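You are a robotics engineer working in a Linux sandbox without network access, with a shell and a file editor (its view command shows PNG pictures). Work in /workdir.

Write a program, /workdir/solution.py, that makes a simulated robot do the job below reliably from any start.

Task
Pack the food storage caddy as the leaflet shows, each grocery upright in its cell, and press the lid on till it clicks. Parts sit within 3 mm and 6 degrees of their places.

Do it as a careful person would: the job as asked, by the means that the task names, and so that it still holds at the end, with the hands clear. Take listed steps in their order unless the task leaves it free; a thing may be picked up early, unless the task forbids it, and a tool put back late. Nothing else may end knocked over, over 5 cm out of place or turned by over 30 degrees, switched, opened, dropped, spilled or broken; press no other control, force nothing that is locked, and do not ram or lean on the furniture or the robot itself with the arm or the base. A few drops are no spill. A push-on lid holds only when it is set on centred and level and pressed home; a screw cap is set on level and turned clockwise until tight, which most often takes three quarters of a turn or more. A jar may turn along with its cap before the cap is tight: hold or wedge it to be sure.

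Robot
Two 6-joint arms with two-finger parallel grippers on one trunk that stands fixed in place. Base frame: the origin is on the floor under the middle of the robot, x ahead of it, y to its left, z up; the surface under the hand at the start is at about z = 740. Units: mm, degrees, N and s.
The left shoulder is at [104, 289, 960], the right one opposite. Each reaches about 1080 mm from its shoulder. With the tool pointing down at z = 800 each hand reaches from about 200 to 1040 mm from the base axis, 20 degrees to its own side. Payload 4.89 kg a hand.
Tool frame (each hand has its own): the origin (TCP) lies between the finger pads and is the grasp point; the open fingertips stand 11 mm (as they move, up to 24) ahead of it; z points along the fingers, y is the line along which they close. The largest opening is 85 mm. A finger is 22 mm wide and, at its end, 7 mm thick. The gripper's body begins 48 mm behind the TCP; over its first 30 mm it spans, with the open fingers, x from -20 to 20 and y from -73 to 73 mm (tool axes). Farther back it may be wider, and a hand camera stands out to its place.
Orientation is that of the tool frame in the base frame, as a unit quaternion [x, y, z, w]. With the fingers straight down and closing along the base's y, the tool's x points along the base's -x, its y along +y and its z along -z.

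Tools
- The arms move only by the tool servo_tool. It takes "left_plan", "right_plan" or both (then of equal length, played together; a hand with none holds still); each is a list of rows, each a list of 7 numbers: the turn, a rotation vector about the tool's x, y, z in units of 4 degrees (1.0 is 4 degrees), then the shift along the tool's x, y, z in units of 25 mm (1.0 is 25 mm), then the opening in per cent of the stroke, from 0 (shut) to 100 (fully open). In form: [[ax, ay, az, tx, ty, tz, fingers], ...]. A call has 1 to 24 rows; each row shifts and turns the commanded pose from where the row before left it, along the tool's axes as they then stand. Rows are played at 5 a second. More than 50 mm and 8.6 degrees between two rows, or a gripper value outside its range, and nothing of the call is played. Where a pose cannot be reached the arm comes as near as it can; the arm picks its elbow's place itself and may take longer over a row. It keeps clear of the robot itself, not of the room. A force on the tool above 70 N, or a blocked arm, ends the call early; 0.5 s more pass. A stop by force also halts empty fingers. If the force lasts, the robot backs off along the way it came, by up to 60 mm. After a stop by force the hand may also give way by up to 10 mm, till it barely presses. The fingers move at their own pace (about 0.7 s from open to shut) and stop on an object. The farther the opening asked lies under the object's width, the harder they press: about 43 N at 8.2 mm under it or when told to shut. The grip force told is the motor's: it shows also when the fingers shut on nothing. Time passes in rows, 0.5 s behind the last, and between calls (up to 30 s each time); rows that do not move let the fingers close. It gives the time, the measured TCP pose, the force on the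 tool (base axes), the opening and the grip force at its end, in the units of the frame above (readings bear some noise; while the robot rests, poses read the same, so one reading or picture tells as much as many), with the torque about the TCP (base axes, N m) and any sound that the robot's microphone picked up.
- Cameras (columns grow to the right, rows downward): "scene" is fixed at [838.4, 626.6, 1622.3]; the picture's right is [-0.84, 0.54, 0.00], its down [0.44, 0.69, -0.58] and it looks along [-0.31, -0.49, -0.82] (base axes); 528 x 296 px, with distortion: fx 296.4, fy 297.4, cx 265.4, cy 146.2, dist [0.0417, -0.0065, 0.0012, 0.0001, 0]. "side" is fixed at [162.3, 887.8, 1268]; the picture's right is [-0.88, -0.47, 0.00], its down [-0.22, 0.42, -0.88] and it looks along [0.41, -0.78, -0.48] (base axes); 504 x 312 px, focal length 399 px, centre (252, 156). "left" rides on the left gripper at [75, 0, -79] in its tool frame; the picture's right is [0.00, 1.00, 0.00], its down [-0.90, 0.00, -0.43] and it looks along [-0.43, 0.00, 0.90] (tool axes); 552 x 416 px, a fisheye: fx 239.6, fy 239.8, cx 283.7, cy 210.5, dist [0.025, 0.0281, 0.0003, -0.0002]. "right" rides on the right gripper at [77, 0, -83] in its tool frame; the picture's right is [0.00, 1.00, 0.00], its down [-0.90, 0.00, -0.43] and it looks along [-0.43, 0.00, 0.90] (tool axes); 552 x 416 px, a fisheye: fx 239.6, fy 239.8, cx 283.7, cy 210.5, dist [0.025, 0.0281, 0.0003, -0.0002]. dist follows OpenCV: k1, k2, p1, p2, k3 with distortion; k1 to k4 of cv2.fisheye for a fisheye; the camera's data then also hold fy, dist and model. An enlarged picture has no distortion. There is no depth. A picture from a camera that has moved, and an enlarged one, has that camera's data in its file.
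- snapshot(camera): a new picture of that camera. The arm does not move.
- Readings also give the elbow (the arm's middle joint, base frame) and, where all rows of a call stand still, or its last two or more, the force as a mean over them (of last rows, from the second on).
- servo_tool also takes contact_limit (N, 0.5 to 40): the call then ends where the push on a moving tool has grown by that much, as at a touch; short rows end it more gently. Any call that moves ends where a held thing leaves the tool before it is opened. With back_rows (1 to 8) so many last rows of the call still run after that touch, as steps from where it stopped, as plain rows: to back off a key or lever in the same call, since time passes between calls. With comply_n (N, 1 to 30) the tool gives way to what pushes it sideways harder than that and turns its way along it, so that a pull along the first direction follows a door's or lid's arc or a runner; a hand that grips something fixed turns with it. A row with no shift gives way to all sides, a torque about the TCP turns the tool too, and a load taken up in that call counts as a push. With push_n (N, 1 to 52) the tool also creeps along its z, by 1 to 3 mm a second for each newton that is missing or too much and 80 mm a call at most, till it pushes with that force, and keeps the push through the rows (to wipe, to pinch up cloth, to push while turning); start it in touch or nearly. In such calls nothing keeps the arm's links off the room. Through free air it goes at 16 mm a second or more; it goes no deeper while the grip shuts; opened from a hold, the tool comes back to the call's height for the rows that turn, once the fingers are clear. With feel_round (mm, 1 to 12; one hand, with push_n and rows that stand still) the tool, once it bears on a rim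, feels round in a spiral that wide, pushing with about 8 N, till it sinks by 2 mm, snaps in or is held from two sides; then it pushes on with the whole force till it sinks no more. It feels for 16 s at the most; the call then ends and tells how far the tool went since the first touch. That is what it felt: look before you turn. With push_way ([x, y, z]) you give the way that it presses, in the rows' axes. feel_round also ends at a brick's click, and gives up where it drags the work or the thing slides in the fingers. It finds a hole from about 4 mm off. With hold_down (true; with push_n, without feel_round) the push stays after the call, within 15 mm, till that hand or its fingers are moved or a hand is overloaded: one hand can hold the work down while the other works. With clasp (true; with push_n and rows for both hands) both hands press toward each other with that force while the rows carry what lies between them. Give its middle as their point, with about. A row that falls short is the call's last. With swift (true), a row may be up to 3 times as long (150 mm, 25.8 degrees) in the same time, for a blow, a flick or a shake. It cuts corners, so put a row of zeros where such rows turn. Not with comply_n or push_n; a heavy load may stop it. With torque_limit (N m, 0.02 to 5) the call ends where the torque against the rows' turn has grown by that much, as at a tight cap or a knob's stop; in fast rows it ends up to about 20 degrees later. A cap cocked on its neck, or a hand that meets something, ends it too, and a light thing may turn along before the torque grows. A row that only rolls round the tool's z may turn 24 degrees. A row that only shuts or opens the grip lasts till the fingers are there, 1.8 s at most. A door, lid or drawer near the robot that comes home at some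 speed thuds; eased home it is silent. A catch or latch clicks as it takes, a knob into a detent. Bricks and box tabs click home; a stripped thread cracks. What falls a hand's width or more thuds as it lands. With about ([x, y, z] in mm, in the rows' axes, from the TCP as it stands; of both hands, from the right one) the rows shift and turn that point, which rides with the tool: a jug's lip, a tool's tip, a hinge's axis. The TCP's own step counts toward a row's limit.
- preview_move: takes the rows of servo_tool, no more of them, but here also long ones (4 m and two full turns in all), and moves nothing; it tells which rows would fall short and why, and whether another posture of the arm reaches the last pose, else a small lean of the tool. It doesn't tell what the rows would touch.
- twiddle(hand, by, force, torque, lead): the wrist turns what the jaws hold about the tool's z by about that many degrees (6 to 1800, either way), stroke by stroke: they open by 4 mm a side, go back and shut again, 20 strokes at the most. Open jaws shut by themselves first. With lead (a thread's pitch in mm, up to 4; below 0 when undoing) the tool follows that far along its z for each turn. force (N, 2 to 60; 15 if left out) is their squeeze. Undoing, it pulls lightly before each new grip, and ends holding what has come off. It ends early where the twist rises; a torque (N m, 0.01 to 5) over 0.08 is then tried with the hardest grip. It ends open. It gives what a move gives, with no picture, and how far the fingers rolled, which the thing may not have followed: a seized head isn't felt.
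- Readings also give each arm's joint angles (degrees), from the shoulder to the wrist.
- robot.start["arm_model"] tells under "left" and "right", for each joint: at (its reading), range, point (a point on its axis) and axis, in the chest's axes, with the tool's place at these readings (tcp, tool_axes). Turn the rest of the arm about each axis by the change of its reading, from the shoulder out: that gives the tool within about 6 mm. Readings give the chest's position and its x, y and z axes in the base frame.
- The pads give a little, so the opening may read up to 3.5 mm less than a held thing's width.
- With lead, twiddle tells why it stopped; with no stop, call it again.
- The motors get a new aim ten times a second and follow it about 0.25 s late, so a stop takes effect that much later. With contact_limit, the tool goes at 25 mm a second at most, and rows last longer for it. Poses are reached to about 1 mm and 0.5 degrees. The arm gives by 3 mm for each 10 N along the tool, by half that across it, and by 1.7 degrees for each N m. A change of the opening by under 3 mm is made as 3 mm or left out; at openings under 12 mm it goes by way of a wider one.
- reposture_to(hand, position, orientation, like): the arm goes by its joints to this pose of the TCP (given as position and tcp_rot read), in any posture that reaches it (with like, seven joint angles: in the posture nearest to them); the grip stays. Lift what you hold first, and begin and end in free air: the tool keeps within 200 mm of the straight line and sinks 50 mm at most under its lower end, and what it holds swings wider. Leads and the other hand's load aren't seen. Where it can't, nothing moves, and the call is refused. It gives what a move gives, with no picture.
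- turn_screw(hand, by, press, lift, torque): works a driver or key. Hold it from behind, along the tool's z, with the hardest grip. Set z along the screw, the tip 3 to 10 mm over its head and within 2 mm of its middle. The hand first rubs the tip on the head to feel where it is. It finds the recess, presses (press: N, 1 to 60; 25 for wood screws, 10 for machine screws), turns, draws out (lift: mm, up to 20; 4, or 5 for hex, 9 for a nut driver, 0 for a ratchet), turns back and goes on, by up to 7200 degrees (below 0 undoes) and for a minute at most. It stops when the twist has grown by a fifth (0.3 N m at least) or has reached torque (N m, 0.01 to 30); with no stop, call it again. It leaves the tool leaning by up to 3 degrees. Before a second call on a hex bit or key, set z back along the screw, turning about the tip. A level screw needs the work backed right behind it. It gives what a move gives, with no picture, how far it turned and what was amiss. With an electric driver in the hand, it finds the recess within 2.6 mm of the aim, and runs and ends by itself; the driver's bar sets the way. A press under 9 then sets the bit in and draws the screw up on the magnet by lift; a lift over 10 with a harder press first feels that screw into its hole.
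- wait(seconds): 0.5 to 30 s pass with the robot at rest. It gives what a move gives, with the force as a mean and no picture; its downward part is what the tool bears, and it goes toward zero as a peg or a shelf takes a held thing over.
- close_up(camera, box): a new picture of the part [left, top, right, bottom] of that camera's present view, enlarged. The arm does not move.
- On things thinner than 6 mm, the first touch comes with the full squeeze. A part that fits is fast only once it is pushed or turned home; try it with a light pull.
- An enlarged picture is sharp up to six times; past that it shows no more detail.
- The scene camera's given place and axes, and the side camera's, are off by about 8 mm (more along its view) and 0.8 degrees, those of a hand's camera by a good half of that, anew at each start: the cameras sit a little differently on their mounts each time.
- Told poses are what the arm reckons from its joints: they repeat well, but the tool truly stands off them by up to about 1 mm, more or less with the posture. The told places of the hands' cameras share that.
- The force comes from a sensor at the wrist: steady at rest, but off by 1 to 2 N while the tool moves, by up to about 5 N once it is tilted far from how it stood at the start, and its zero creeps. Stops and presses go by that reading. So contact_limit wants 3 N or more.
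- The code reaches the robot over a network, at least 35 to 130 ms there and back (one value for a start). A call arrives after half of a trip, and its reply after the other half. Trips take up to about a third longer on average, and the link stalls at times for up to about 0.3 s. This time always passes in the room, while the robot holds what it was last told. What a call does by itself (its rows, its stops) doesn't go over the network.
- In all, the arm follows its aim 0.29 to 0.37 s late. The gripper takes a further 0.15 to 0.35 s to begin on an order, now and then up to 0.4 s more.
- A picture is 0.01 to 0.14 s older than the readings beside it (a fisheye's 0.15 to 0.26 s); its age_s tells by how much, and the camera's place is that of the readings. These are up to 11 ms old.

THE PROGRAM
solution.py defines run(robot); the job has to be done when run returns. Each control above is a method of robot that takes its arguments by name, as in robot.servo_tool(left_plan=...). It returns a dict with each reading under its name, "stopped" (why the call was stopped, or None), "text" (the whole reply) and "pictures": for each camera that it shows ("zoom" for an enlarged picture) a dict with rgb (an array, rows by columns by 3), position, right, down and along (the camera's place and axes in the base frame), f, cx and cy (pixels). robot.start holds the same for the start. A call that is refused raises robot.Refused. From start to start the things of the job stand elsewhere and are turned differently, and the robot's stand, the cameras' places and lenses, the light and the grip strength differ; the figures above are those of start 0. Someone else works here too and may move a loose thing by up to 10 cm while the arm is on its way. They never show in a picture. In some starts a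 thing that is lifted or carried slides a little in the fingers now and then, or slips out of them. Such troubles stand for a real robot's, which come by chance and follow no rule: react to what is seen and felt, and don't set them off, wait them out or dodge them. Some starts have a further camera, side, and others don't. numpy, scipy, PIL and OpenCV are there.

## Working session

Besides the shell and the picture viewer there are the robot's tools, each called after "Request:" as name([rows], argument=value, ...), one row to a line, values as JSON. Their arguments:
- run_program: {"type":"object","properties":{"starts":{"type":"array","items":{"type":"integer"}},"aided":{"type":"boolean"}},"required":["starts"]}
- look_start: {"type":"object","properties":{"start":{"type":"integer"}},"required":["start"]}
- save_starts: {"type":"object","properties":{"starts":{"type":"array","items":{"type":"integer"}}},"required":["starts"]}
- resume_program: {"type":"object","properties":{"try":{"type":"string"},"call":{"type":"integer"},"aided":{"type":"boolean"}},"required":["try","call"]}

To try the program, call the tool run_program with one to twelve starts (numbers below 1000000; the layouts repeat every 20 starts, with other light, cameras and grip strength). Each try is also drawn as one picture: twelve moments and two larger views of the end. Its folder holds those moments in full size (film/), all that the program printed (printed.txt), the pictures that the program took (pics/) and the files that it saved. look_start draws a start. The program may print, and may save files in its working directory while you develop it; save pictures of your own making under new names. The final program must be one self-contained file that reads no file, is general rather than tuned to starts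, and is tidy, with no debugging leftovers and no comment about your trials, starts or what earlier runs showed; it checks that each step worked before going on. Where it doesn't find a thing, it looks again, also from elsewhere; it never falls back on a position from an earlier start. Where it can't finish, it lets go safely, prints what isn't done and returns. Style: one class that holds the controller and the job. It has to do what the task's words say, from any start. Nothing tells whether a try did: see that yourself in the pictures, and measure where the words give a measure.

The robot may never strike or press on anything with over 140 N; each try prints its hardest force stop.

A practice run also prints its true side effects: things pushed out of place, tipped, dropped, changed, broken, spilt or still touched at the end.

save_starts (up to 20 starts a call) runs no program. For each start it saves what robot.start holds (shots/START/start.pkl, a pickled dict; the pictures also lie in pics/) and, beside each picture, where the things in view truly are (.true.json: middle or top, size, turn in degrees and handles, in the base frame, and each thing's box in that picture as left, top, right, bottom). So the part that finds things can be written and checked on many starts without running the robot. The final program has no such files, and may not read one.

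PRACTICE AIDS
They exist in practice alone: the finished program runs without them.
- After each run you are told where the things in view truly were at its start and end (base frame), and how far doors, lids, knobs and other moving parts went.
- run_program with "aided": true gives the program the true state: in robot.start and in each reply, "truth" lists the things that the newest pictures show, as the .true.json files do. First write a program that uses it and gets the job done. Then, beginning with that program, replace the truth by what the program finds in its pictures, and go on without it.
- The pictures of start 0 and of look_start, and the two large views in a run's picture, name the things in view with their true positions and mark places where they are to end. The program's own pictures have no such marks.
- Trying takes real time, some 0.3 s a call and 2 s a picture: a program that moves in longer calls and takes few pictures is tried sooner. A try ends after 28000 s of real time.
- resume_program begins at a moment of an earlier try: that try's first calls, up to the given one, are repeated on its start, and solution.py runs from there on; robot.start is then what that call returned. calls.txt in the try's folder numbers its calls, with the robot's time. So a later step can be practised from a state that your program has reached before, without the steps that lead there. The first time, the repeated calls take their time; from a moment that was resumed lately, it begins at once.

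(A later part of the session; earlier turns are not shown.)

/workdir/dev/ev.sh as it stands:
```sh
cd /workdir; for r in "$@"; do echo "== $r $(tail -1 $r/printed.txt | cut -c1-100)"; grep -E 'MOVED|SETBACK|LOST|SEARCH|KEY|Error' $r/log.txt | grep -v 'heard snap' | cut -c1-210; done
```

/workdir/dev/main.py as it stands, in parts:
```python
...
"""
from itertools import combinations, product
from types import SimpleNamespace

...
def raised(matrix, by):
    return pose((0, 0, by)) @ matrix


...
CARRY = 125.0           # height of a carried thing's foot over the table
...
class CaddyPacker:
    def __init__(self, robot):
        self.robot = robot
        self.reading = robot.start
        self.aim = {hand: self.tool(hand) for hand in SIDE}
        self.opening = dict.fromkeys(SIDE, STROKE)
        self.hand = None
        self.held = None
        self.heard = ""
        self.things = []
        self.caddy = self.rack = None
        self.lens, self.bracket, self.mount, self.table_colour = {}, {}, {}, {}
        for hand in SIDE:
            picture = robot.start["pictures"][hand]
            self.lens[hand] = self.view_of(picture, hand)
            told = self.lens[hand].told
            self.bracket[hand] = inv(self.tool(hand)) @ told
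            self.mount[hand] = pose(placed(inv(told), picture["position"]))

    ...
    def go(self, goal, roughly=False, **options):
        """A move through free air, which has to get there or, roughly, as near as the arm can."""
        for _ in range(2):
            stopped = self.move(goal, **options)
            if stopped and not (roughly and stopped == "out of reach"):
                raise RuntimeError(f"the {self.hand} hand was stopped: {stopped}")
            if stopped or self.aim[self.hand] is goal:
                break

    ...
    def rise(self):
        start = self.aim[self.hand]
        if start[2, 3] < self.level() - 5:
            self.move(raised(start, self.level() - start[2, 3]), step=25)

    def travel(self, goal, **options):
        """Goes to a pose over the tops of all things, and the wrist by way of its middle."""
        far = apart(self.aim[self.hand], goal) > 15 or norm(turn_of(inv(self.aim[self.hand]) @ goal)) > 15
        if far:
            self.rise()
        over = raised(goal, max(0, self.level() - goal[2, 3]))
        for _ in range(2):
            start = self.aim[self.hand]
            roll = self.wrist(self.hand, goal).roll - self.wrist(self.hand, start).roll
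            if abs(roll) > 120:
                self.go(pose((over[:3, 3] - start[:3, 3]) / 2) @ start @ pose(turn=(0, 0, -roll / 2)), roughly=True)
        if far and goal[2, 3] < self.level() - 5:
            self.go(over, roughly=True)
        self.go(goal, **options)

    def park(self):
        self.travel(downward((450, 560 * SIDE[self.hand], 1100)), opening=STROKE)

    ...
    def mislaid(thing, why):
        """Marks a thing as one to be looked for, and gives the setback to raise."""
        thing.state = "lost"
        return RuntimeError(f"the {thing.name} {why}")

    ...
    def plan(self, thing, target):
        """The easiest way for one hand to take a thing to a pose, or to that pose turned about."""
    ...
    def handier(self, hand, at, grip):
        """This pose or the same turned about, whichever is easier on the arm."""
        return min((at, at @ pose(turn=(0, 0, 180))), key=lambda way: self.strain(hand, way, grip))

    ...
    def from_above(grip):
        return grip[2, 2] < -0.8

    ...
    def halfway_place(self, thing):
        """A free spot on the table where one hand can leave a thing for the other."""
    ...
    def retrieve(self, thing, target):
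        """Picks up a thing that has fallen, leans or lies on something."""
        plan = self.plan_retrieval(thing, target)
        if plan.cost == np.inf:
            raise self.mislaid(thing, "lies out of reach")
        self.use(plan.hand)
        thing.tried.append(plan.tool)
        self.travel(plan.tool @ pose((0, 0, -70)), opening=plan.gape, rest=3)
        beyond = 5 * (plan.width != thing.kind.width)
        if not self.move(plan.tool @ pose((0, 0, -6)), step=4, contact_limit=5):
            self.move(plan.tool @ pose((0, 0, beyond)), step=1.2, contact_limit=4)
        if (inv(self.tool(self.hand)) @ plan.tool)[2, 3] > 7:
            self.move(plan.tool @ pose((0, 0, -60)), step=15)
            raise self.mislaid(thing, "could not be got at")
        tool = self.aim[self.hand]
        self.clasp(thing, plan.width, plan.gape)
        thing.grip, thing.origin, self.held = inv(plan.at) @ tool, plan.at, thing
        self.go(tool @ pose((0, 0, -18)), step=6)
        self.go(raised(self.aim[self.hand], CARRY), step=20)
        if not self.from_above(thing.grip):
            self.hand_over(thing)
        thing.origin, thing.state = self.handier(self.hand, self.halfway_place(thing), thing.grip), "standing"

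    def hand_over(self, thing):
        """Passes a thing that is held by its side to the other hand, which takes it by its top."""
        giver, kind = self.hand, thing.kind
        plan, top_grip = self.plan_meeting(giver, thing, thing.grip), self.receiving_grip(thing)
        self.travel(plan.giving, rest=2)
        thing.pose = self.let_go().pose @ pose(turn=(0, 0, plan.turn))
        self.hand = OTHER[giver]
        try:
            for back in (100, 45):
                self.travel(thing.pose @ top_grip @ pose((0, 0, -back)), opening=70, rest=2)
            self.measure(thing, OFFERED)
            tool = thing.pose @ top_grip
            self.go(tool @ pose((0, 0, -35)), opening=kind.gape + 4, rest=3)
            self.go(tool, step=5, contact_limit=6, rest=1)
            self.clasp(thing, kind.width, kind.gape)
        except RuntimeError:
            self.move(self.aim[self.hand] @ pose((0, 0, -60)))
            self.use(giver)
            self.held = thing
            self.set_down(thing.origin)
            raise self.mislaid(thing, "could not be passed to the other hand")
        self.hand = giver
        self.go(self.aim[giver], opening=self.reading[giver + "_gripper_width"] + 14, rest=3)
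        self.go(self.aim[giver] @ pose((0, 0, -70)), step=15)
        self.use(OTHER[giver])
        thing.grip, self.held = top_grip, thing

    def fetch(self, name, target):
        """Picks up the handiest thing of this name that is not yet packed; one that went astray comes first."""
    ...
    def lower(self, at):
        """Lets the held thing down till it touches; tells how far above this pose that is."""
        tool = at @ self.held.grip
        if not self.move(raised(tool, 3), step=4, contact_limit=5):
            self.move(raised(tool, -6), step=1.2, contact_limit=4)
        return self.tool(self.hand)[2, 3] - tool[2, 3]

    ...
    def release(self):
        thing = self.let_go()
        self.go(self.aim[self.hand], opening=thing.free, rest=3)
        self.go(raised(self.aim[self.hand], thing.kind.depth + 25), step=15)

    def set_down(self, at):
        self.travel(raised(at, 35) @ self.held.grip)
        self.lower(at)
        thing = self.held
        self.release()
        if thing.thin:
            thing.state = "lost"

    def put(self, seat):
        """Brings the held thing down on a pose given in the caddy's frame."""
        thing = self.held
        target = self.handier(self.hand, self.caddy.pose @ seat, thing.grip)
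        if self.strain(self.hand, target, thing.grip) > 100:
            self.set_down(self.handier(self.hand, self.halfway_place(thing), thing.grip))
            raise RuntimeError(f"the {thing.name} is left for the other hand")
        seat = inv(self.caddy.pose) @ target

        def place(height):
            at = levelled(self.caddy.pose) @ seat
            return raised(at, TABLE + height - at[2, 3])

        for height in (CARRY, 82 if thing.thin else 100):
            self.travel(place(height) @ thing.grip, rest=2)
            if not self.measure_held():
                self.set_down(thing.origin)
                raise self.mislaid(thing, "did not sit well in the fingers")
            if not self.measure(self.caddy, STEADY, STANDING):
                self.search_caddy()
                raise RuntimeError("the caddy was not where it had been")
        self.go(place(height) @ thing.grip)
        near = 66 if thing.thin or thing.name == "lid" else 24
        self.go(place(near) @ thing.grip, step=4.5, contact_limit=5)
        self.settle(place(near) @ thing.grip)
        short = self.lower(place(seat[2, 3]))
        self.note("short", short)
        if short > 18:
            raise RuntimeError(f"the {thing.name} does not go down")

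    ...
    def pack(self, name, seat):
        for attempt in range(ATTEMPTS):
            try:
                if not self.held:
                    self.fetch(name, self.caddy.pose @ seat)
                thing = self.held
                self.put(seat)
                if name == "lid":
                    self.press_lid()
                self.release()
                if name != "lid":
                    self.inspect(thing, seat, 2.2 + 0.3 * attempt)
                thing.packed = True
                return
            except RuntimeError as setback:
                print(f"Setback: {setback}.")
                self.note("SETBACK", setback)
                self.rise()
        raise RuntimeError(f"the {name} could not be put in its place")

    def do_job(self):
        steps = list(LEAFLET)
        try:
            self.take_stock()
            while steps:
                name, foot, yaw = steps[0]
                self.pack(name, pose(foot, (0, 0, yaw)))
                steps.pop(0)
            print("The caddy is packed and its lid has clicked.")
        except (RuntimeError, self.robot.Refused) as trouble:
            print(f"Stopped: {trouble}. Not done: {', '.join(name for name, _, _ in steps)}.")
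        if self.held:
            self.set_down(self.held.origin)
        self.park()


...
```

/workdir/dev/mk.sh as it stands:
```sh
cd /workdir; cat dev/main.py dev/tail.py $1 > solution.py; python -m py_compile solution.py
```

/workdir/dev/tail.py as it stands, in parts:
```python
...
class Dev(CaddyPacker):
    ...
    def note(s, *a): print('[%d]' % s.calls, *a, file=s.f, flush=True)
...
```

```bash
cd /workdir && cat dev/tail.py dev/x_rec.py dev/fin.py; sh dev/ev.sh runs/016_start1 runs/016_start5
```

```text
# ======== development only
import pickle, traceback, time
np.set_printoptions(suppress=True, precision=2, linewidth=220)
class Dev(CaddyPacker):
    most = 8
    def __init__(s, robot):
        s.f = open('log.txt', 'w'); s.fits = []; s.truth = []; s.calls = 0
        class Wrap:
            start = robot.start; Refused = robot.Refused
            def __getattr__(w, name):
                def call(**kw):
                    r = getattr(robot, name)(**kw); s.calls += 1
                    if r.get('truth'): s.truth = r['truth']; s.watch(r)
                    for k in r:
                        if any(x in k for x in ('sound', 'heard', 'slid', 'slip', 'left the')): s.note('   KEY', k, r[k])
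                    return r
                return call
        super().__init__(Wrap())
    def watch(s, r):
        s.known = getattr(s, 'known', []); s.trace = getattr(s, 'trace', [])
        rd = r if 'left_position' in r else s.reading
        s.trace.append((s.calls, s.hand, s.held and s.held.name, {k: v for k, v in rd.items() if k not in ('pictures', 'text', 'truth', 'arm_model')}, r['truth']))
        JOB = ('storage caddy', 'long partition', 'short partition', 'tomato paste can', 'saltine stack', 'salsa jar', 'caddy lid', 'partition block')
        for t in r['truth']:
            n = t['name']
            if n not in JOB: continue
            c = np.array(t['centre']); old = [o for o in s.known if o['name'] == n]
            if s.held and s.held.name.split()[0] in n and (c[2] > 800 or norm(placed(inv(s.tool(s.hand)), c)) < 75): continue
            d = min([norm(c - o['centre']) for o in old] or [99])
            if d > 5:
                s.known.append(t)
                if s.calls > 50 and not (getattr(s, 'last', None) == n.split()[-1] and s.hand and norm(placed(inv(s.tool(s.hand)), c)) < 75 and not t.get('tilt')): s.note('   MOVED', n, c, 'yaw', t.get('yaw'), 'tilt', t.get('tilt'), 'nearest before %.0f' % d, 'tool at', s.tool(s.hand)[:3, 3])
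        if s.held: s.last = s.held.name.split()[-1]
    def note(s, *a): print('[%d]' % s.calls, *a, file=s.f, flush=True)
    def move(s, goal, **kw):
        try: r = super().move(goal, **kw)
        except RuntimeError:
            s.note('   LOST', goal[:3, 3], s.tool(s.hand)[:3, 3], s.reading['stopped'], s.reading[s.hand + '_gripper_width'], s.reading.get('heard')); raise
        h = s.hand; e = inv(goal) @ s.tool(h); d = s.reading
        s.note('  mv', h[0], goal[:3, 3].round(1), 'yaw %.1f' % yaw_of(goal), {k: v for k, v in kw.items() if k not in ('rest', 'step')} or '', 'e', e[:3, 3].round(1), turn_of(e).round(1), 'F', d[h + '_ft_force'], 'w', d[h + '_gripper_width'], d[h + '_grasp_force'], 't', d['clock'], 'STOP ' + r if r else '')
        if r: s.note('   TEXT', ' | '.join(l for l in d['text'].split('\n') if not l.startswith(('left_', 'right_', 'chest', 'clock')) and 'joints allow' not in l)[:600])
        return r
    def fit(s, view, kind, guess, spread, outlines, solids=(), **kw):
        at, sup = super().fit(view, kind, guess, spread, outlines, solids, **kw)
        name = [n for n, k in KINDS.items() if k is kind]; name = name[0] if name else 'other'
        e = inv(guess) @ at; key = name.split()[0]
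        full = {'caddy': 'storage caddy', 'lid': 'caddy lid', 'can': 'tomato paste can', 'jar': 'salsa jar'}.get(name, name)
        tt = [t for t in s.truth if t['name'] == full]; mid = placed(at, (0, 0, kind.height / 2)); tx = ''; tr = None
        if tt:
            tr = min(tt, key=lambda t: norm(np.array(t['centre']) - mid)); tool = view.told @ inv(s.bracket[view.hand])
            tx = 'true-est(tool) %s yaw %.1f tilt %s' % (((np.array(tr['centre']) - mid) @ tool[:3, :3]).round(1), wrapped(tr['yaw'] - yaw_of(at), kind.period or 1e-3), tr.get('tilt'))
        s.note(' FIT', len(s.fits), name, 'HELD' if s.held and s.held.kind is kind else '', 'sup %.2f' % sup, 'd', e[:3, 3].round(1), turn_of(e).round(1), 'at', at[:3, 3].round(1), tx)
        s.fits.append(dict(view={k: v for k, v in vars(view).items() if k not in ('held', 'clear')}, name=name, guess=guess, spread=spread, outlines=outlines, solids=[(w, vars(k), m) for w, k, m in solids], at=at, sup=sup, truth=tr, held=bool(s.held and s.held.kind is kind), kw=kw))
        return at, sup
    def plan(s, thing, target, *a, **kw):
        p = super().plan(thing, target, *a, **kw)
        s.note(' plan', thing.name, thing.pose[:2, 3], '->', target[:2, 3], 'cost %.2f' % p.cost, *((p.hand, 'take %.0f' % yaw_of(p.take), 'lean %.0f' % np.degrees(np.arcsin(p.grip[0, 2]))) if p.cost < 1e9 else ()))
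        return p
    def search(s, thing):
        s.nsearch = getattr(s, 'nsearch', 0) + 1
        s.note('SEARCH', thing.name, thing.pose[:3, 3])
        if s.nsearch > s.most: raise KeyError('too many searches')
        try: super().search(thing)
        finally: s.note('SEARCHED', thing.name, thing.state, s.versus(thing, thing.pose))
    def versus(s, thing, at):
        mid = placed(at, (0, 0, thing.kind.height / 2)); full = {'lid': 'caddy lid', 'can': 'tomato paste can', 'jar': 'salsa jar'}.get(thing.name, thing.name)
        tt = [t for t in s.truth if t['name'] == full]; t = min(tt, key=lambda t: norm(t['centre'] - mid)) if tt else None
        return '%s tilt %.0f' % (mid.round(0), np.degrees(np.arccos(np.clip(at[2, 2], -1, 1)))) + (' err %s true tilt %s' % ((t['centre'] - mid).round(0), t.get('tilt')) if t else '')
    def locate(s, thing, views, middle, half):
        at, score = super().locate(thing, views, middle, half)
        s.located = getattr(s, 'located', []) + [dict(name=thing.name, at=at, score=score, middle=middle, half=half, views=[{k: x for k, x in vars(v).items() if k not in ('held', 'colours', 'clear')} for v in views], known=[(o.name, o.pose) for o in s.others(thing)], rack=s.rack.pose, truth=s.truth)]
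        s.note(' LOCATE', len(s.located) - 1, thing.name, '%.2f' % score, s.versus(thing, at)); return at, score
    def plan_retrieval(s, thing, target):
        p = super().plan_retrieval(thing, target)
        if p.cost < 1e9:
            g = inv(p.at) @ p.tool
            s.note(' RETRIEVE', thing.name, 'cost %.1f' % p.cost, p.hand, 'tilt %.0f' % tilt_of(p.tool), 'roll %.0f' % s.wrist(p.hand, p.tool).roll, 'grip', g[:3, 3].round(0), g[:3, 2].round(2), 'gape', p.gape, 'room %.1f' % s.room(thing, placed(p.tool, gripper(p.gape))))
        return p
    def hand_over(s, thing):
        s.note(' HANDOVER'); super().hand_over(thing); s.note(' HANDED', s.versus(thing, s.tool(s.hand) @ inv(thing.grip)))
    def snapshot(s):
        return super().snapshot()
    def save(s):
        pickle.dump(dict(located=getattr(s, 'located', []), trace=getattr(s, 'trace', []), fits=s.fits, mount=s.mount, bracket=s.bracket, table=s.table_colour, views=[{k: v for k, v in vars(w).items() if k not in ('held', 'colours', 'clear')} for w in getattr(s, 'views', [])]), open('fits.pkl', 'wb'))
def run(robot):
    d = Dev(robot)
    try: d.do_job()
    except Exception: d.note(traceback.format_exc()); print(traceback.format_exc()[-300:])
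    d.save()

class Rec(Dev):
    most = 20
    def pack(s, name, seat):
        s.n = getattr(s, 'n', -1) + 1
        if s.n in (1, 3, 5, 7):
            s.fetch(name, s.caddy.pose @ seat); thing = s.held; at = s.halfway_place(thing)
            if thing.thin: at = min((pose((x, y, 740)) for x in range(400, 700, 30) for y in range(-250, 251, 30)), key=lambda a: -s.room(thing, placed(a, [(0, 0, 10)]) * (1, 1, 0) + (0, 0, 750)) * 0 - min(150, min(apart(a, o.pose) - o.kind.footprint[0] for o in s.others(thing))) + norm(a[:2, 3] - (550, 100)) / 10)
            tool = downward((at[0, 3], at[1, 3], 740 + thing.grip[2, 3] + 25), yaw_of(s.aim[s.hand]) * 0.5) @ pose(turn=(30, 0, 0) if thing.thin else (0, 42, 0))
            s.travel(tool); s.let_go(); s.move(tool, opening=STROKE, rest=8); s.move(tool @ pose((0, 0, -60))); thing.state = 'lost'; s.note('DROP', name)
        super().pack(name, seat)
        if s.n == 7: raise RuntimeError('enough')
def run(robot):
    d = Rec(robot)
    try: d.do_job()
    except Exception: d.note(traceback.format_exc()); print(traceback.format_exc()[-300:])
    d.save()
import sys,pickle,numpy as np,glob
np.set_printoptions(suppress=True,precision=1,linewidth=200)
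SE={'long partition':[(0,0)],'short partition':[(-33.5,0),(33.5,0)],'saltine stack':[(0,-33.5),(0,33.5)],'tomato paste can':[(-67,-33.5),(-67,33.5)],'salsa jar':[(67,-33.5),(67,33.5)],'caddy lid':[(0,0)]}
for run in sys.argv[1:]:
    T=pickle.load(open(run+'/fits.pkl','rb'))['trace']
    last={}
    for c,h,held,rd,tr in T:
        for n in {t['name'] for t in tr}:
            l=[t for t in tr if t['name']==n]
            if n in SE and len(l)==len(SE[n]) or n=='storage caddy': last[n]=l
    cad=last['storage caddy'][0]; c=complex(*cad['centre'][:2])
    lp=last['long partition'][0]; yaw=cad['yaw']
    out=[]
    for n,ss in SE.items():
        for t in last.get(n,[]):
            p=(complex(*t['centre'][:2])-c)*np.exp(-1j*np.radians(yaw)); e=min((p-complex(*s) for s in ss),key=abs)
            out.append('%s %.1f%s'%(n.split()[-1][:3] if 'part' not in n else n[:2],abs(e),'(%.1f,%.1f)'%(e.real,e.imag) if abs(e)>2 else '')+('' if t['centre'][2] in(779,787,784,828) else ' z%d'%t['centre'][2])+(' tilt%d'%t['tilt'] if t.get('tilt') else ''))
    print(run[5:],' | '.join(out))
== runs/016_start1 Stopped: enough. Not done: jar, jar, lid.
[75]    MOVED long partition [530.  31. 783.] yaw -27.0 tilt 0 nearest before 391 tool at [529.7  31.1 886.5]
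[94]    MOVED short partition [ 408. -183.  741.] yaw -35.0 tilt 90 nearest before 582 tool at [ 400.4 -189.8  843. ]
[95] SEARCH short partition [ 377.48 -221.75  774.78]
[125] SEARCHED short partition fallen [ 408. -183.  742.] tilt 90 err [ 0. -0. -1.] true tilt 90
[135]    MOVED short partition [ 483.    2. 1009.] yaw -1.0 tilt 45 nearest before 334 tool at [ 449.1  560.  1100.7]
[153]    MOVED short partition [499.  46. 783.] yaw 63.0 tilt 0 nearest before 231 tool at [521.5  89.3 863.5]
[184]    MOVED short partition [559.  16. 782.] yaw 63.0 tilt 1 nearest before 67 tool at [558.6  14.8 884.4]
[203]    MOVED saltine stack [ 471. -105.  764.] yaw 165.0 tilt 90 nearest before 142 tool at [ 439.8 -119.   848.3]
[204] SEARCH saltine stack [ 384.27 -122.05  786.76]
[242] SEARCHED saltine stack fallen [ 471. -105.  765.] tilt 91 err [-0.  0. -1.] true tilt 90
[251]    MOVED saltine stack [ 480.   -1. 1011.] yaw 90.0 tilt 44 nearest before 268 tool at [ 449.7 -558.9 1100.7]
[322]    MOVED tomato paste can [ 476. -135.  766.] yaw 92.0 tilt 90 nearest before 317 tool at [ 459.9 -140.3  845.7]
[323] SEARCH can [ 404.89 -139.99  784.25]
[353] SEARCHED can fallen [ 476. -135.  768.] tilt 87 err [ 0.  0. -2.] true tilt 90
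[364]    MOVED tomato paste can [ 479.   -1. 1011.] yaw 13.0 tilt 48 nearest before 279 tool at [ 449.4 -561.  1099.6]
[435]    MOVED salsa jar [ 398. -143.  780.] yaw -10.0 tilt 0 nearest before 185 tool at [ 460.5 -139.7  846.7]
[436] SEARCH jar [ 405.37 -140.01  784.79]
[465] SEARCHED jar standing [ 397. -143.  780.] tilt 0 err [ 1.  0. -0.] true tilt 0
== runs/016_start5 Stopped: the can slipped out of the fingers. Not done: can, can, jar, jar, lid.
[77]    MOVED long partition [528.  -1. 779.] yaw 95.0 tilt 0 nearest before 324 tool at [527.1  -0.8 888.3]
[77]    LOST [527.39  -0.67 828.99] [527.6  -1.1 858.8] stopped in row 8 (left hand): the held thing left the tool; the commanded pose is now the measured one 0.0 None
[77] SETBACK the long partition slipped out of the fingers
[78] SEARCH long partition [527.43  -1.11 776.81]
[106] SEARCHED long partition fallen [526.  -3. 780.] tilt 2 err [ 2.  2. -1.] true tilt 0
[144]    MOVED short partition [ 394. -152.  741.] yaw -138.0 tilt 90 nearest before 486 tool at [ 400.3 -159.6  843.5]
[145] SEARCH short partition [ 428.08 -187.48  775.3 ]
[174] SEARCHED short partition fallen [ 393. -152.  742.] tilt 90 err [ 1. -0. -1.] true tilt 90
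[185]    MOVED short partition [ 479.    1. 1010.] yaw -180.0 tilt 45 nearest before 321 tool at [ 450.   559.6 1100.1]
[206]    MOVED short partition [527. -34. 782.] yaw -176.0 tilt 0 nearest before 182 tool at [575.2 -29.6 862. ]
[235]    MOVED short partition [524.  33. 784.] yaw -176.0 tilt 0 nearest before 67 tool at [522.5  32.7 889. ]
[255]    MOVED saltine stack [ 406. -169.  764.] yaw -110.0 tilt 90 nearest before 127 tool at [ 379.7 -158.7  849. ]
[256] SEARCH saltine stack [ 324.39 -160.19  787.2 ]
[293] SEARCHED saltine stack fallen [ 404. -169.  765.] tilt 90 err [ 2. -0. -1.] true tilt 90
[302]    MOVED saltine stack [ 480.    3. 1012.] yaw 0.0 tilt 46 nearest before 311 tool at [ 452.5  560.  1100.5]
[370]    MOVED tomato paste can [ 822. -287.  769.] yaw 87.0 tilt 86 nearest before 81 tool at [ 740.2 -281.7  842.4]
[370]    KEY heard thud
[370]    LOST [ 740.34 -281.05  947.48] [ 739.5 -282.   948.3] stopped in row 4 (right hand): the held thing left the tool; the commanded pose is now the measured one 42.8 thud
```

```bash
cd /workdir && for r in 016_start1 016_start5; do echo == $r; grep -E 'votes|HANDED|RETRIEVE|RESULT|short [0-9-]|LOCATE' runs/$r/log.txt | cut -c1-200; cat runs/$r/printed.txt | tail -5; done; python dev/fin.py runs/016_start1 runs/016_start5; grep -A14 HANDOVER runs/016_start1/log.txt | cut -c1-220 | head -70
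```

```text
== 016_start1
[76] short -1.8593205837464666
[81] RESULT long partition True [ 0.45  0.1  -1.08] [-0.05 -0.02  0.02]
[111]  LOCATE 0 short partition 0.43 [ 408. -183.  742.] tilt 90 err [ 0.  0. -1.] true tilt 90
[125]  LOCATE 1 short partition 0.47 [ 408. -183.  742.] tilt 90 err [ 0. -0. -1.] true tilt 90
[125]  RETRIEVE short partition cost 10.8 right tilt 0 roll 37 grip [  0. -22.  65.] [-0.  1.  0.] gape 44.0 room 2.6
[143]  HANDED [ 483.    1. 1010.] tilt 45 err [-0.  0. -1.] true tilt 45
[154] short 0.5016466162053348
[159] RESULT short partition True [-0.9   0.2  -0.15] [-0.01  0.03 -0.3 ]
[185] short -1.415617460721819
[190] RESULT short partition True [-0.29  0.2  -0.32] [-0.02  0.08  0.07]
[220]  LOCATE 2 saltine stack 0.73 [ 471. -105.  765.] tilt 90 err [-0.  0. -1.] true tilt 90
[234]  LOCATE 3 saltine stack 0.74 [ 471. -105.  765.] tilt 91 err [-0.  0. -1.] true tilt 90
[242] votes [0.42 2.55]
[242]  RETRIEVE saltine stack cost 1.5 left tilt 1 roll 24 grip [ 9. -0. 20.] [-1.  0. -0.] gape 68.5 room 15.1
[260]  HANDED [ 481.   -1. 1009.] tilt 41 err [ 0. -0.  2.] true tilt 44
[275] short -1.0551706894245854
[280] RESULT saltine stack True [0.72 0.94 0.05] [-0.   -0.13  0.1 ]
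[304] short -1.2317956122975602
[309] RESULT saltine stack True [-0.08  0.34  0.23] [-0.02 -0.12  0.19]
[339]  LOCATE 4 can 0.58 [ 476. -136.  767.] tilt 88 err [ 0.  1. -1.] true tilt 90
[353]  LOCATE 5 can 0.60 [ 476. -135.  768.] tilt 87 err [ 0.  0. -2.] true tilt 90
[353]  RETRIEVE can cost 1.3 left tilt 3 roll 46 grip [ 8.  0. 20.] [-1. -0. -0.] gape 72 room 18.2
[373]  HANDED [ 479.    0. 1009.] tilt 47 err [ 1. -0.  1.] true tilt 48
[387] short -1.1375375999257358
[392] RESULT can True [-1.47 -0.31  0.02] [ 0.15  0.13 -0.36]
[416] short -0.13189387244710815
[421] RESULT can True [ 0.24 -0.2  -0.1 ] [-0.17 -0.03 -0.04]
[451]  LOCATE 6 jar 0.44 [ 398. -143.  780.] tilt 0 err [0. 0. 0.] true tilt 0
[465]  LOCATE 7 jar 0.45 [ 397. -143.  780.] tilt 0 err [ 1.  0. -0.] true tilt 0
[488] short -1.059132636318168
[493] RESULT jar True [-0.38  1.16  0.5 ] [-0.11 -0.   -0.06]
Looking for the short partition.
Looking for the saltine stack.
Looking for the can.
Looking for the jar.
Stopped: enough. Not done: jar, jar, lid.
== 016_start5
[92]  LOCATE 0 long partition 0.63 [526.  -2. 780.] tilt 2 err [ 2.  1. -1.] true tilt 0
[106]  LOCATE 1 long partition 0.63 [526.  -3. 780.] tilt 2 err [ 2.  2. -1.] true tilt 0
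[106]  RETRIEVE long partition cost -0.1 left tilt 2 roll -57 grip [-0.  0. 79.] [ 0.  0. -1.] gape 23 room 39.8
[125] short 0.2200783757850786
[130] RESULT long partition True [-0.1   0.14 -1.17] [  0.11  -0.27 179.91]
[160]  LOCATE 2 short partition 0.43 [ 393. -152.  742.] tilt 90 err [ 1. -0. -1.] true tilt 90
[174]  LOCATE 3 short partition 0.47 [ 393. -152.  742.] tilt 90 err [ 1. -0. -1.] true tilt 90
[174]  RETRIEVE short partition cost 10.5 right tilt 0 roll 108 grip [ -0. -22.  65.] [0. 1. 0.] gape 44.0 room 2.6
[193]  HANDED [ 479.   -0. 1007.] tilt 45 err [1. 1. 2.] true tilt 45
[207] short -2.3654049484305233
[212] RESULT short partition True [ 0.21  0.02 -0.42] [ -0.02  -0.01 179.79]
[236] short -3.547175377358485
[241] RESULT short partition True [-0.49  0.25 -0.23] [ -0.03   0.03 179.9 ]
[271]  LOCATE 4 saltine stack 0.75 [ 404. -169.  765.] tilt 90 err [ 2. -0. -1.] true tilt 90
[285]  LOCATE 5 saltine stack 0.76 [ 404. -169.  765.] tilt 90 err [ 2. -0. -1.] true tilt 90
[293] votes [2.87 0.47]
[293]  RETRIEVE saltine stack cost 1.1 right tilt 1 roll -40 grip [ 9. -0. 20.] [-1. -0. -0.] gape 68.5 room 16.2
[310]  HANDED [ 480.    2. 1009.] tilt 43 err [1. 1. 3.] true tilt 46
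[324] short -2.4294085851392992
[329] RESULT saltine stack True [-0.41 -0.17  0.01] [  0.08   0.1  179.67]
[355] short -1.966662081222239
[360] RESULT saltine stack True [ 0.52 -0.38  0.19] [  -0.15   -0.04 -179.48]
Setback: the long partition slipped out of the fingers.
Looking for the long partition.
Looking for the short partition.
Looking for the saltine stack.
Stopped: the can slipped out of the fingers. Not done: can, can, jar, jar, lid.
016_start1 lo 1.0 | sh 0.3 | sh 1.2 | sta 0.3 | sta 2.0(-1.5,1.3) | can 0.6 | can 0.6 | jar 388.7(387.0,-36.0) z780 | jar 1.5 | lid 299.7(-181.2,238.8) z777
016_start5 lo 1.4 | sh 0.9 | sh 1.4 | sta 0.9 | sta 0.5 | can 341.5(-239.1,-243.8) z766 tilt90 | can 155.7(-141.4,-65.2) z783 | jar 206.5(-103.9,-178.4) z780 | jar 378.2(-377.2,27.1) z780 | lid 264.2(264.1,6.6) z777
[132]  HANDOVER
[133]   mv r [ 426.1 -158.8  930.3] yaw 55.1  e [-0.6  0.1 -0.1] [-0.2  0.3  0. ] F [-0.2, 0.3, -0.9] w 33.7 35.0 t 229.1 
[134]   mv r [ 481.4    7.3 1045.6] yaw 90.2  e [-0.5 -1.3  0.4] [0.  0.2 0.3] F [0.5, 0.0, 1.1] w 33.7 35.3 t 231.9 
[135]    MOVED short partition [ 483.    2. 1009.] yaw -1.0 tilt 45 nearest before 334 tool at [ 449.1  560.  1100.7]
[135]   mv l [ 529.8   86.9 1095.5] yaw -0.2 {'opening': 70} e [ 0.  -0.7 -0.4] [-0.  -0.  -0.4] F [-2.7, -1.2, -4.1] w 70.3 0.1 t 235.4 
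[136]   mv l [ 529.5   47.8 1056.9] yaw -0.2 {'opening': 70} e [-0.1 -0.9 -0.8] [-0.  -0.  -0.4] F [-2.6, -0.7, -3.2] w 70.3 0.1 t 237.0 
[137]  FIT 11 short partition  sup 0.84 d [ 1.3  1.8 -0.4] [0.3 0.7 0.1] at [482.3 -23.4 984. ] true-est(tool) [-0.1  0.3 -0.6] yaw -0.9 tilt 45
[138]   mv l [ 531.9   40.9 1048.3] yaw -0.1 {'opening': 24} e [-0.  -0.7 -0.8] [-0.  -0.2 -0.1] F [-2.4, -0.9, -2.9] w 24.1 0.1 t 238.9 
[139]   mv l [ 531.3   16.2 1023.6] yaw -0.1 {'contact_limit': 6} e [-0.3 -0.6 -0.8] [-0.  -0.2 -0.1] F [-2.6, -1.2, -3.4] w 24.1 0.0 t 241.3 
[140]   mv l [ 531.3   16.2 1023.6] yaw -0.1 {'opening': 0} e [-0.3 -0.4 -0.8] [ 0.1 -0.3  0.1] F [-2.4, -0.3, -3.2] w 2.6 31.3 t 243.4 
[141]   mv r [ 481.4    7.3 1045.6] yaw 90.2 {'opening': 47.7} e [-0.4 -1.   0.2] [0.  0.2 0.3] F [-1.0, -0.4, 1.0] w 47.2 0.1 t 245.4 
[142]   mv r [ 481.4  -42.3 1095. ] yaw 90.2  e [-0.4 -1.5  0.7] [0.1 0.1 0.3] F [0.6, 0.1, 1.2] w 47.2 0.0 t 247.2 
[143]   mv r [ 450. -560. 1100.] yaw -0.0 {'opening': 85.3} e [ 0.4  1.2 -0.7] [0.  0.1 0.3] F [0.0, -0.2, 0.3] w 85.1 0.0 t 250.7 
[143]  HANDED [ 483.    1. 1010.] tilt 45 err [-0.  0. -1.] true tilt 45
[144]   mv l [522.1  89.2 921.7] yaw 62.7  e [-0.   0.  -1.2] [-0.1 -0.1 -0. ] F [0.0, -0.3, 0.2] w 2.6 30.1 t 254.3 
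--
[249]  HANDOVER
[250]   mv l [ 480.    22.6 1000.1] yaw -90.0  e [0.2 0.2 0.9] [-0.1  0.2 -0.1] F [-1.9, -1.7, -4.4] w 49.2 28.9 t 422.3 
[251]    MOVED saltine stack [ 480.   -1. 1011.] yaw 90.0 tilt 44 nearest before 268 tool at [ 449.7 -558.9 1100.7]
[251]   mv r [ 480.6  -99.8 1107.8] yaw 90.2 {'opening': 70} e [ 0.1 -1.6  2.4] [0.2 0.1 0.5] F [0.8, -0.3, 1.7] w 70.3 0.0 t 426.1 
[252]   mv r [ 480.6  -99.8 1107.8] yaw 90.2 {'opening': 70} e [ 0.2 -0.8 -0.3] [-0.2  0.1  0.1] F [0.9, 0.2, 1.5] w 70.3 0.0 t 427.6 
[253]   mv r [ 480.4  -60.8 1069. ] yaw 90.2 {'opening': 70} e [ 0.8 -0.6  0. ] [-0.1  0.1 -0.1] F [0.8, -0.3, 2.1] w 70.3 0.1 t 429.2 
[254]  FIT 29 saltine stack  sup 0.93 d [-2.3  0.5  0.5] [0.7 4.  0.4] at [479.7  28.  977.6] true-est(tool) [-0.2  0.3 -1.2] yaw -1.0 tilt 44
[255]   mv r [ 481.3  -49.6 1066.4] yaw 91.0 {'opening': 74} e [ 0.5 -0.4 -0.2] [-0.1  0.2 -0.3] F [1.1, 0.3, 1.5] w 74.2 0.0 t 431.1 
[256]   mv r [ 480.8  -26.6 1040. ] yaw 91.0 {'contact_limit': 6} e [ 0.7 -0.2 -0.2] [-0.1  0.2 -0.3] F [0.9, 0.1, 1.4] w 74.2 0.1 t 433.6 
[257]   mv r [ 480.8  -26.6 1040. ] yaw 91.0 {'opening': 39.5} e [ 0.8 -0.  -0.4] [-0.3  0.2 -0.3] F [-0.2, -0.7, 1.8] w 49.2 30.8 t 435.8 
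[258]   mv l [ 480.    22.6 1000.1] yaw -90.0 {'opening': 63.2} e [0.3 0.3 1. ] [-0.2  0.2 -0.3] F [-1.9, -1.8, -4.0] w 62.7 0.0 t 437.9 
[259]   mv l [ 480.    72.1 1049.6] yaw -90.0  e [-0.   0.2  1.5] [-0.2  0.2 -0.3] F [-2.3, -1.5, -3.3] w 62.7 0.1 t 439.7 
[260]   mv l [ 450.  560. 1100.] yaw -0.0 {'opening': 85.3} e [-0.5 -1.2 -1.3] [-0.1  0.2 -0.1] F [0.8, 0.1, -0.3] w 84.8 0.1 t 443.1 
[260]  HANDED [ 481.   -1. 1009.] tilt 41 err [ 0. -0.  2.] true tilt 44
[261]   mv r [513.7   2.1 948. ] yaw 63.0  e [ 0.8 -0.7  0.2] [ 0.3  0.2 -0.4] F [0.0, -0.4, 0.6] w 49.2 30.6 t 446.2 
--
[362]  HANDOVER
[363]   mv l [480.   22.3 999.7] yaw -90.0  e [-0.7 -0.7 -0.6] [-0.6  0.2 -0. ] F [-2.5, -2.1, -5.4] w 51.5 35.2 t 618.6 
[364]    MOVED tomato paste can [ 479.   -1. 1011.] yaw 13.0 tilt 48 nearest before 279 tool at [ 449.4 -561.  1099.6]
[364]   mv r [ 479.4  -99.  1109.2] yaw 90.4 {'opening': 70} e [ 0.9 -0.5 -0.8] [-0.1  0.   0.1] F [0.6, -0.7, 1.9] w 70.0 0.0 t 622.5 
[365]   mv r [ 479.4  -60.  1070.4] yaw 90.4 {'opening': 70} e [ 0.7 -0.5 -1.2] [-0.1  0.   0.1] F [0.6, 0.4, 2.0] w 70.0 0.1 t 624.1 
[366]  FIT 46 can  sup 0.92 d [ 0.9  0.1 -1.6] [-0.  -1.8 -0.2] at [479.3  32.2 980.1] true-est(tool) [-0.5  0.3 -1.7] yaw 0.0 tilt 48
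[367]   mv r [ 479.3  -53.6 1060.3] yaw 90.3 {'opening': 76} e [ 0.6 -0.7 -1.4] [-0.3  0.3  0.2] F [1.2, -0.1, 2.6] w 75.9 0.0 t 626.2 
[368]   mv r [ 479.3  -28.  1036.4] yaw 90.3 {'contact_limit': 6} e [ 0.4 -0.2 -0.7] [-0.3  0.3  0.2] F [1.0, 0.2, 2.2] w 75.9 0.1 t 628.6 
[369]   mv r [ 479.3  -28.  1036.4] yaw 90.3 {'opening': 43} e [ 0.4 -0.1 -0.8] [-0.4  0.2  0.1] F [0.6, -0.1, 2.2] w 52.1 28.6 t 630.8 
[370]   mv l [480.   22.3 999.7] yaw -90.0 {'opening': 65.5} e [-0.7 -0.6 -0.5] [-0.2  0.2  0.2] F [-2.2, -2.2, -3.4] w 65.7 0.1 t 632.9 
[371]   mv l [ 480.    71.8 1049.2] yaw -90.0  e [-1.2 -1.2 -0. ] [-0.2  0.2  0.2] F [-2.4, -2.3, -3.5] w 65.7 0.0 t 634.7 
[372]   mv l [ 450.  560. 1100.] yaw -0.0 {'opening': 85.3} e [ 2.3 -0.9 -1.9] [-0.1 -0.3 -0.2] F [0.8, -1.1, 0.0] w 85.1 0.1 t 638.1 
[373]   mv l [ 450.  560. 1100.] yaw -0.0 {'opening': 85.3} e [-0.2  0.8 -0.1] [0.  0.1 0.2] F [0.0, -0.9, 0.0] w 85.1 0.1 t 639.3 
[373]  HANDED [ 479.    0. 1009.] tilt 47 err [ 1. -0.  1.] true tilt 48
[374]   mv r [453.5  32.3 947.5] yaw 18.0  e [ 0.2 -0.5 -0. ] [0.1 0.  0.3] F [0.3, -0.1, 0.4] w 52.1 28.8 t 643.3 
```

```bash
cd /workdir && cp dev/main.py dev/main_v3.py && python - <<'EOF'
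import re
p='dev/main.py'; s=open(p).read()
def rep(a,b):
    global s
    assert s.count(a)==1,(s.count(a),a)
    s=s.replace(a,b)
rep('''from itertools import combinations, product
''','''from contextlib import suppress
from itertools import combinations, product
''')
rep('''        self.go(raised(self.aim[self.hand], CARRY), step=20)
        if not self.from_above(thing.grip):
            self.hand_over(thing)
        thing.origin, thing.state = self.handier(self.hand, self.halfway_place(thing), thing.grip), "standing"
''','''        self.go(raised(self.aim[self.hand], CARRY), step=20)
''')
rep('''        thing.grip, thing.origin, self.held = inv(plan.at) @ tool, plan.at, thing
''','''        thing.grip, thing.state, self.held = inv(plan.at) @ tool, "standing", thing
        thing.origin = None if self.from_above(thing.grip) else plan.at
''')
rep('''            self.held = thing
            self.set_down(thing.origin)
            raise''','''            self.held = thing
            self.set_down()
            raise''')
rep('''        thing.grip, self.held = top_grip, thing
''','''        thing.grip, thing.origin, self.held = top_grip, None, thing
''')
rep('''    def set_down(self, at):
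        self.travel(raised(at, 35) @ self.held.grip)
        self.lower(at)
        thing = self.held
        self.release()
        if thing.thin:
            thing.state = "lost"
''','''    def set_down(self):
        """Puts the held thing back where it came from or, if it has no such place, on a free spot."""
        thing, at = self.held, self.held.origin
        if at is None:
            at = self.handier(self.hand, self.halfway_place(thing), thing.grip)
        self.travel(raised(at, 35) @ thing.grip)
        self.lower(at)
        self.release()
        if thing.thin:
            thing.state = "lost"
''')
rep('''            self.set_down(self.handier(self.hand, self.halfway_place(thing), thing.grip))
            raise RuntimeError(f"the {thing.name} is left''','''            thing.origin = None
            self.set_down()
            raise RuntimeError(f"the {thing.name} is left''')
rep('''                self.set_down(thing.origin)
                raise self.mislaid(thing, "did not sit''','''                self.set_down()
                raise self.mislaid(thing, "did not sit''')
rep('''            try:
                if not self.held:
                    self.fetch(name, self.caddy.pose @ seat)
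                thing = self.held
''','''            try:
                self.rise()
                if not self.held:
                    self.fetch(name, self.caddy.pose @ seat)
                thing = self.held
                if not self.from_above(thing.grip):
                    self.hand_over(thing)
''')
rep('''            except RuntimeError as setback:
                print(f"Setback: {setback}.")
                self.note("SETBACK", setback)
                self.rise()
''','''            except self.setbacks as setback:
                print(f"Setback: {setback}.")
                self.note("SETBACK", setback)
''')
rep('''        except (RuntimeError, self.robot.Refused) as trouble:
            print(f"Stopped: {trouble}. Not done: {', '.join(name for name, _, _ in steps)}.")
        if self.held:
            self.set_down(self.held.origin)
        self.park()
''','''        except self.setbacks as trouble:
            print(f"Stopped: {trouble}. Not done: {', '.join(name for name, _, _ in steps)}.")
        self.withdraw()
''')
rep('''    def do_job(self):
''','''    def withdraw(self):
        """Sets down what is still held and takes the hand clear."""
        for _ in range(3):
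            with suppress(*self.setbacks):
                if self.held:
                    self.set_down()
                return self.park()
        print(f"The {self.hand} hand could not be taken clear.")

    def do_job(self):
''')
rep('''        self.reading = robot.start
''','''        self.setbacks = (RuntimeError, robot.Refused)
        self.reading = robot.start
''')
rep('''                raise RuntimeError(f"the {self.hand} hand was stopped: {stopped}")''','''                raise RuntimeError(f"the {self.hand} hand did not get through ({stopped.split(';')[0]})")''')
open(p,'w').write(s)
EOF
sh dev/mk.sh && echo ok
```

```text
ok
```

Request:
run_program(starts=[3,12,18,16,19,20,21,22,23,24,25,26], aided=true)

```text
start 3: the program ran to its end; ended at 4364 s after 2727 calls; force stops 0; side effects: none; picture: runs/017_start3/film.png
truly, at the start (base frame, mm): storage caddy middle [671.0, 39.0, 770.0], turned -17.0 degrees; long partition middle [796.0, 286.0, 780.0], turned -101.0 degrees; short partition middle [761.0, 293.0, 780.0], turned -101.0 degrees; short partition middle [727.0, 300.0, 780.0], turned -101.0 degrees; tomato paste can middle [621.0, -115.0, 783.0], turned -7.0 degrees; tomato paste can middle [681.0, -315.0, 783.0], turned -29.0 degrees; saltine stack middle [788.0, -327.0, 783.0], turned 165.0 degrees; saltine stack middle [516.0, -177.0, 783.0], turned -167.0 degrees; salsa jar middle [724.0, -133.0, 780.0], turned -73.0 degrees; salsa jar middle [497.0, 18.0, 780.0], turned 49.0 degrees; caddy lid middle [523.0, 304.0, 777.0], turned -31.0 degrees; partition block middle [759.0, 293.0, 748.0], turned -101.0 degrees; medium sauce bottle middle [605.0, 493.0, 799.0], turned -115.0 degrees; hot sauce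 bottle middle [687.0, 493.0, 799.0], turned -105.0 degrees; sardine tin middle [562.0, -385.0, 750.0], turned -2.0 degrees; mild sauce bottle middle [769.0, 493.0, 799.0], turned -80.0 degrees
truly, at the end (base frame, mm): storage caddy middle [671.0, 39.0, 770.0], turned -17.0 degrees; long partition middle [672.0, 39.0, 779.0], turned 163.0 degrees; short partition middle [759.0, 294.0, 780.0], turned -101.0 degrees; short partition middle [639.0, 49.0, 779.0], turned -107.0 degrees; tomato paste can middle [621.0, -115.0, 783.0], turned -7.0 degrees; tomato paste can middle [681.0, -315.0, 783.0], turned -29.0 degrees; saltine stack middle [788.0, -327.0, 783.0], turned 165.0 degrees; saltine stack middle [516.0, -177.0, 783.0], turned -167.0 degrees; salsa jar middle [724.0, -133.0, 780.0], turned -73.0 degrees; salsa jar middle [497.0, 18.0, 780.0], turned 49.0 degrees; caddy lid middle [523.0, 304.0, 777.0], turned -31.0 degrees; sardine tin middle [562.0, -385.0, 750.0], turned -2.0 degrees; price ticket middle [532.0, 575.0, 770.0], turned -90.0 degrees; price ticket middle [532.0, 497.0, 770.0], turned -90.0 degrees; mild sauce bottle middle [605.0, 575.0, 799.0], turned -55.0 degrees; price ticket middle [532.0, 653.0, 770.0], turned -90.0 degrees
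truly, parts that move: yellow mailer left outer wall turns from 90 (shut) to 0 (open) degrees: 0 at the start, 0 to 0 on the way, 0 at the end; yellow mailer left wall top turns from 90 (shut) to 0 (open) degrees: 0 at the start, 0 to 0 on the way, 0 at the end; yellow mailer left back ear turns from 90 (shut) to 0 (open) degrees: 0 at the start, 0 to 0 on the way, 0 at the end; yellow mailer left inner wall turns from 90 (shut) to 0 (open) degrees: 0 at the start, 0 to 0 on the way, 0 at the end; yellow mailer left front ear turns from 90 (shut) to 0 (open) degrees: -0 at the start, -0 to -0 on the way, -0 at the end
Setback: the short partition slipped out of the fingers.
Looking for the short partition.
Setback: the short partition cannot be found.
Looking for the short partition.
Setback: the short partition cannot be found.
Looking for the short partition.
Setback: the short partition cannot be found.
Looking for the short partition.
Setback: the short partition cannot be found.
Looking for the short partition.
Setback: the short partition cannot be found.
Looking for the short partition.
Setback: the short partition cannot be found.
Looking for the short partition.
Setback: the short partition cannot be found.
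Looking for the short partition.
Setback: the short partition cannot be found.
^^^^^^
  File "solution.py", line 1087, in fetch
    self.search(loose[0])
    ~~~~~~~~~~~^^^^^^^^^^
  File "solution.py", line 1291, in search
    if s.nsearch > s.most: raise KeyError('too many searches')
                           ^^^^^^^^^^^^^^^^^^^^^^^^^^^^^^^^^^^
KeyError: 'too many searches'

start 12: the program ran to its end; ended at 314 s after 250 calls; force stops 0; side effects: none; picture: runs/017_start12/film.png
truly, at the start (base frame, mm): storage caddy middle [740.0, 21.0, 770.0], turned -178.0 degrees; long partition middle [797.0, 220.0, 780.0], turned -100.0 degrees; short partition middle [763.0, 226.0, 780.0], turned -100.0 degrees; short partition middle [728.0, 232.0, 780.0], turned -100.0 degrees; tomato paste can middle [566.0, -217.0, 783.0], turned 74.0 degrees; tomato paste can middle [771.0, -160.0, 783.0], turned 2.0 degrees; saltine stack middle [664.0, -137.0, 783.0], turned 157.0 degrees; saltine stack middle [795.0, -305.0, 783.0], turned 13.0 degrees; salsa jar middle [561.0, 46.0, 780.0], turned 121.0 degrees; salsa jar middle [692.0, -276.0, 780.0], turned -16.0 degrees; caddy lid middle [531.0, 251.0, 777.0], turned -116.0 degrees; sardine tin middle [612.0, -385.0, 750.0], turned -2.0 degrees; partition block middle [761.0, 226.0, 748.0], turned -100.0 degrees; medium sauce bottle middle [655.0, 493.0, 799.0], turned -115.0 degrees; price ticket middle [582.0, 497.0, 770.0], turned -90.0 degrees; hot sauce bottle middle [737.0, 493.0, 799.0], turned -105.0 degrees
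truly, at the end (base frame, mm): storage caddy middle [743.0, 20.0, 770.0], turned -177.0 degrees; long partition middle [741.0, 21.0, 814.0], turned -177.0 degrees; short partition middle [763.0, 226.0, 780.0], turned -100.0 degrees; short partition middle [728.0, 232.0, 780.0], turned -100.0 degrees; tomato paste can middle [566.0, -217.0, 783.0], turned 74.0 degrees; tomato paste can middle [771.0, -160.0, 783.0], turned 2.0 degrees; saltine stack middle [664.0, -137.0, 783.0], turned 157.0 degrees; saltine stack middle [795.0, -305.0, 783.0], turned 13.0 degrees; salsa jar middle [561.0, 46.0, 780.0], turned 121.0 degrees; salsa jar middle [692.0, -276.0, 780.0], turned -16.0 degrees; caddy lid middle [531.0, 251.0, 777.0], turned -116.0 degrees; price ticket middle [582.0, 575.0, 770.0], turned -90.0 degrees; price ticket middle [582.0, 497.0, 770.0], turned -90.0 degrees; yellow mailer left outer wall middle [464.0, -555.0, 741.0], turned to 0.0 degrees (shut 90.0, open 0.0); yellow mailer left wall top middle [464.0, -520.0, 741.0], turned to 0.0 degrees (shut 90.0, open 0.0); price ticket middle [582.0, 653.0, 770.0], turned -90.0 degrees
truly, parts that move: yellow mailer left outer wall turns from 90 (shut) to 0 (open) degrees: 0 at the start, 0 to 0 on the way, 0 at the end; yellow mailer left wall top turns from 90 (shut) to 0 (open) degrees: 0 at the start, 0 to 0 on the way, 0 at the end; yellow mailer left inner wall turns from 90 (shut) to 0 (open) degrees: 0 at the start, 0 to 0 on the way, 0 at the end; yellow mailer left front ear turns from 90 (shut) to 0 (open) degrees: -0 at the start, -0 to -0 on the way, -0 at the end; yellow mailer left back ear turns from 90 (shut) to 0 (open) degrees: 0 at the start, 0 to 0 on the way, 0 at the end
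Setback: the long partition does not sit in its place.
Setback: the long partition does not go down.
Setback: the long partition does not go down.
Setback: the long partition does not go down.
Setback: the long partition does not go down.
Setback: the long partition does not go down.
Setback: the long partition does not go down.
Setback: the long partition does not go down.
Setback: the long partition does not go down.
Setback: the long partition does not go down.
Setback: the long partition does not go down.
Setback: the long partition does not go down.
Stopped: the long partition could not be put in its place. Not done: long partition, short partition, short partition, saltine stack, saltine stack, can, can, jar, jar, lid.

start 18: the program ran to its end; ended at 487 s after 339 calls; force stops 0; side effects: none; picture: runs/017_start18/film.png
truly, at the start (base frame, mm): storage caddy middle [678.0, 5.0, 770.0], turned 174.0 degrees; long partition middle [805.0, 283.0, 780.0], turned -96.0 degrees; short partition middle [770.0, 287.0, 780.0], turned -96.0 degrees; short partition middle [735.0, 290.0, 780.0], turned -96.0 degrees; tomato paste can middle [508.0, 48.0, 783.0], turned 114.0 degrees; tomato paste can middle [813.0, -272.0, 783.0], turned 55.0 degrees; saltine stack middle [642.0, -139.0, 783.0], turned 134.0 degrees; saltine stack middle [406.0, -11.0, 783.0], turned 168.0 degrees; salsa jar middle [731.0, -130.0, 780.0], turned -71.0 degrees; salsa jar middle [658.0, -335.0, 780.0], turned -132.0 degrees; caddy lid middle [569.0, 245.0, 777.0], turned 139.0 degrees; medium sauce bottle middle [605.0, 443.0, 799.0], turned -115.0 degrees; price ticket middle [532.0, 447.0, 770.0], turned -90.0 degrees; hot sauce bottle middle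 [687.0, 443.0, 799.0], turned -105.0 degrees; sardine tin middle [562.0, -435.0, 750.0], turned -2.0 degrees; mild sauce bottle middle [605.0, 525.0, 799.0], turned -55.0 degrees
truly, at the end (base frame, mm): storage caddy middle [680.0, 4.0, 770.0], turned 174.0 degrees; long partition middle [680.0, 4.0, 779.0], turned 174.0 degrees; short partition middle [647.0, 7.0, 779.0], turned -96.0 degrees; short partition middle [713.0, 1.0, 779.0], turned -96.0 degrees; tomato paste can middle [750.0, 32.0, 787.0], turned 154.0 degrees; tomato paste can middle [742.0, -36.0, 787.0], turned 5.0 degrees; saltine stack middle [675.0, -29.0, 787.0], turned 174.0 degrees; saltine stack middle [683.0, 38.0, 787.0], turned -96.0 degrees; salsa jar middle [609.0, -22.0, 784.0], turned -76.0 degrees; salsa jar middle [616.0, 45.0, 784.0], turned 177.0 degrees; caddy lid middle [680.0, 4.0, 828.0], turned 174.0 degrees; price ticket middle [532.0, 525.0, 770.0], turned -90.0 degrees; price ticket middle [532.0, 603.0, 770.0], turned -90.0 degrees; mild sauce bottle middle [605.0, 525.0, 799.0], turned -55.0 degrees; hot sauce bottle middle [605.0, 607.0, 799.0], turned -45.0 degrees; price ticket middle [532.0, 447.0, 770.0], turned -90.0 degrees
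truly, parts that move: yellow mailer left wall top turns from 90 (shut) to 0 (open) degrees: 0 at the start, 0 to 0 on the way, 0 at the end; yellow mailer left inner wall turns from 90 (shut) to 0 (open) degrees: 0 at the start, 0 to 0 on the way, 0 at the end; yellow mailer left outer wall turns from 90 (shut) to 0 (open) degrees: 0 at the start, 0 to 0 on the way, 0 at the end; yellow mailer left back ear turns from 90 (shut) to 0 (open) degrees: 0 at the start, 0 to 0 on the way, 0 at the end; yellow mailer left front ear turns from 90 (shut) to 0 (open) degrees: -0 at the start, -0 to -0 on the way, -0 at the end; yellow mailer left lid wing turns from 90 (shut) to 0 (open) degrees: 0 at the start, 0 to 0 on the way, 0 at the end
The caddy is packed and its lid has clicked.

start 16: the program ran to its end; ended at 582 s after 371 calls; force stops 0; side effects: none; picture: runs/017_start16/film.png
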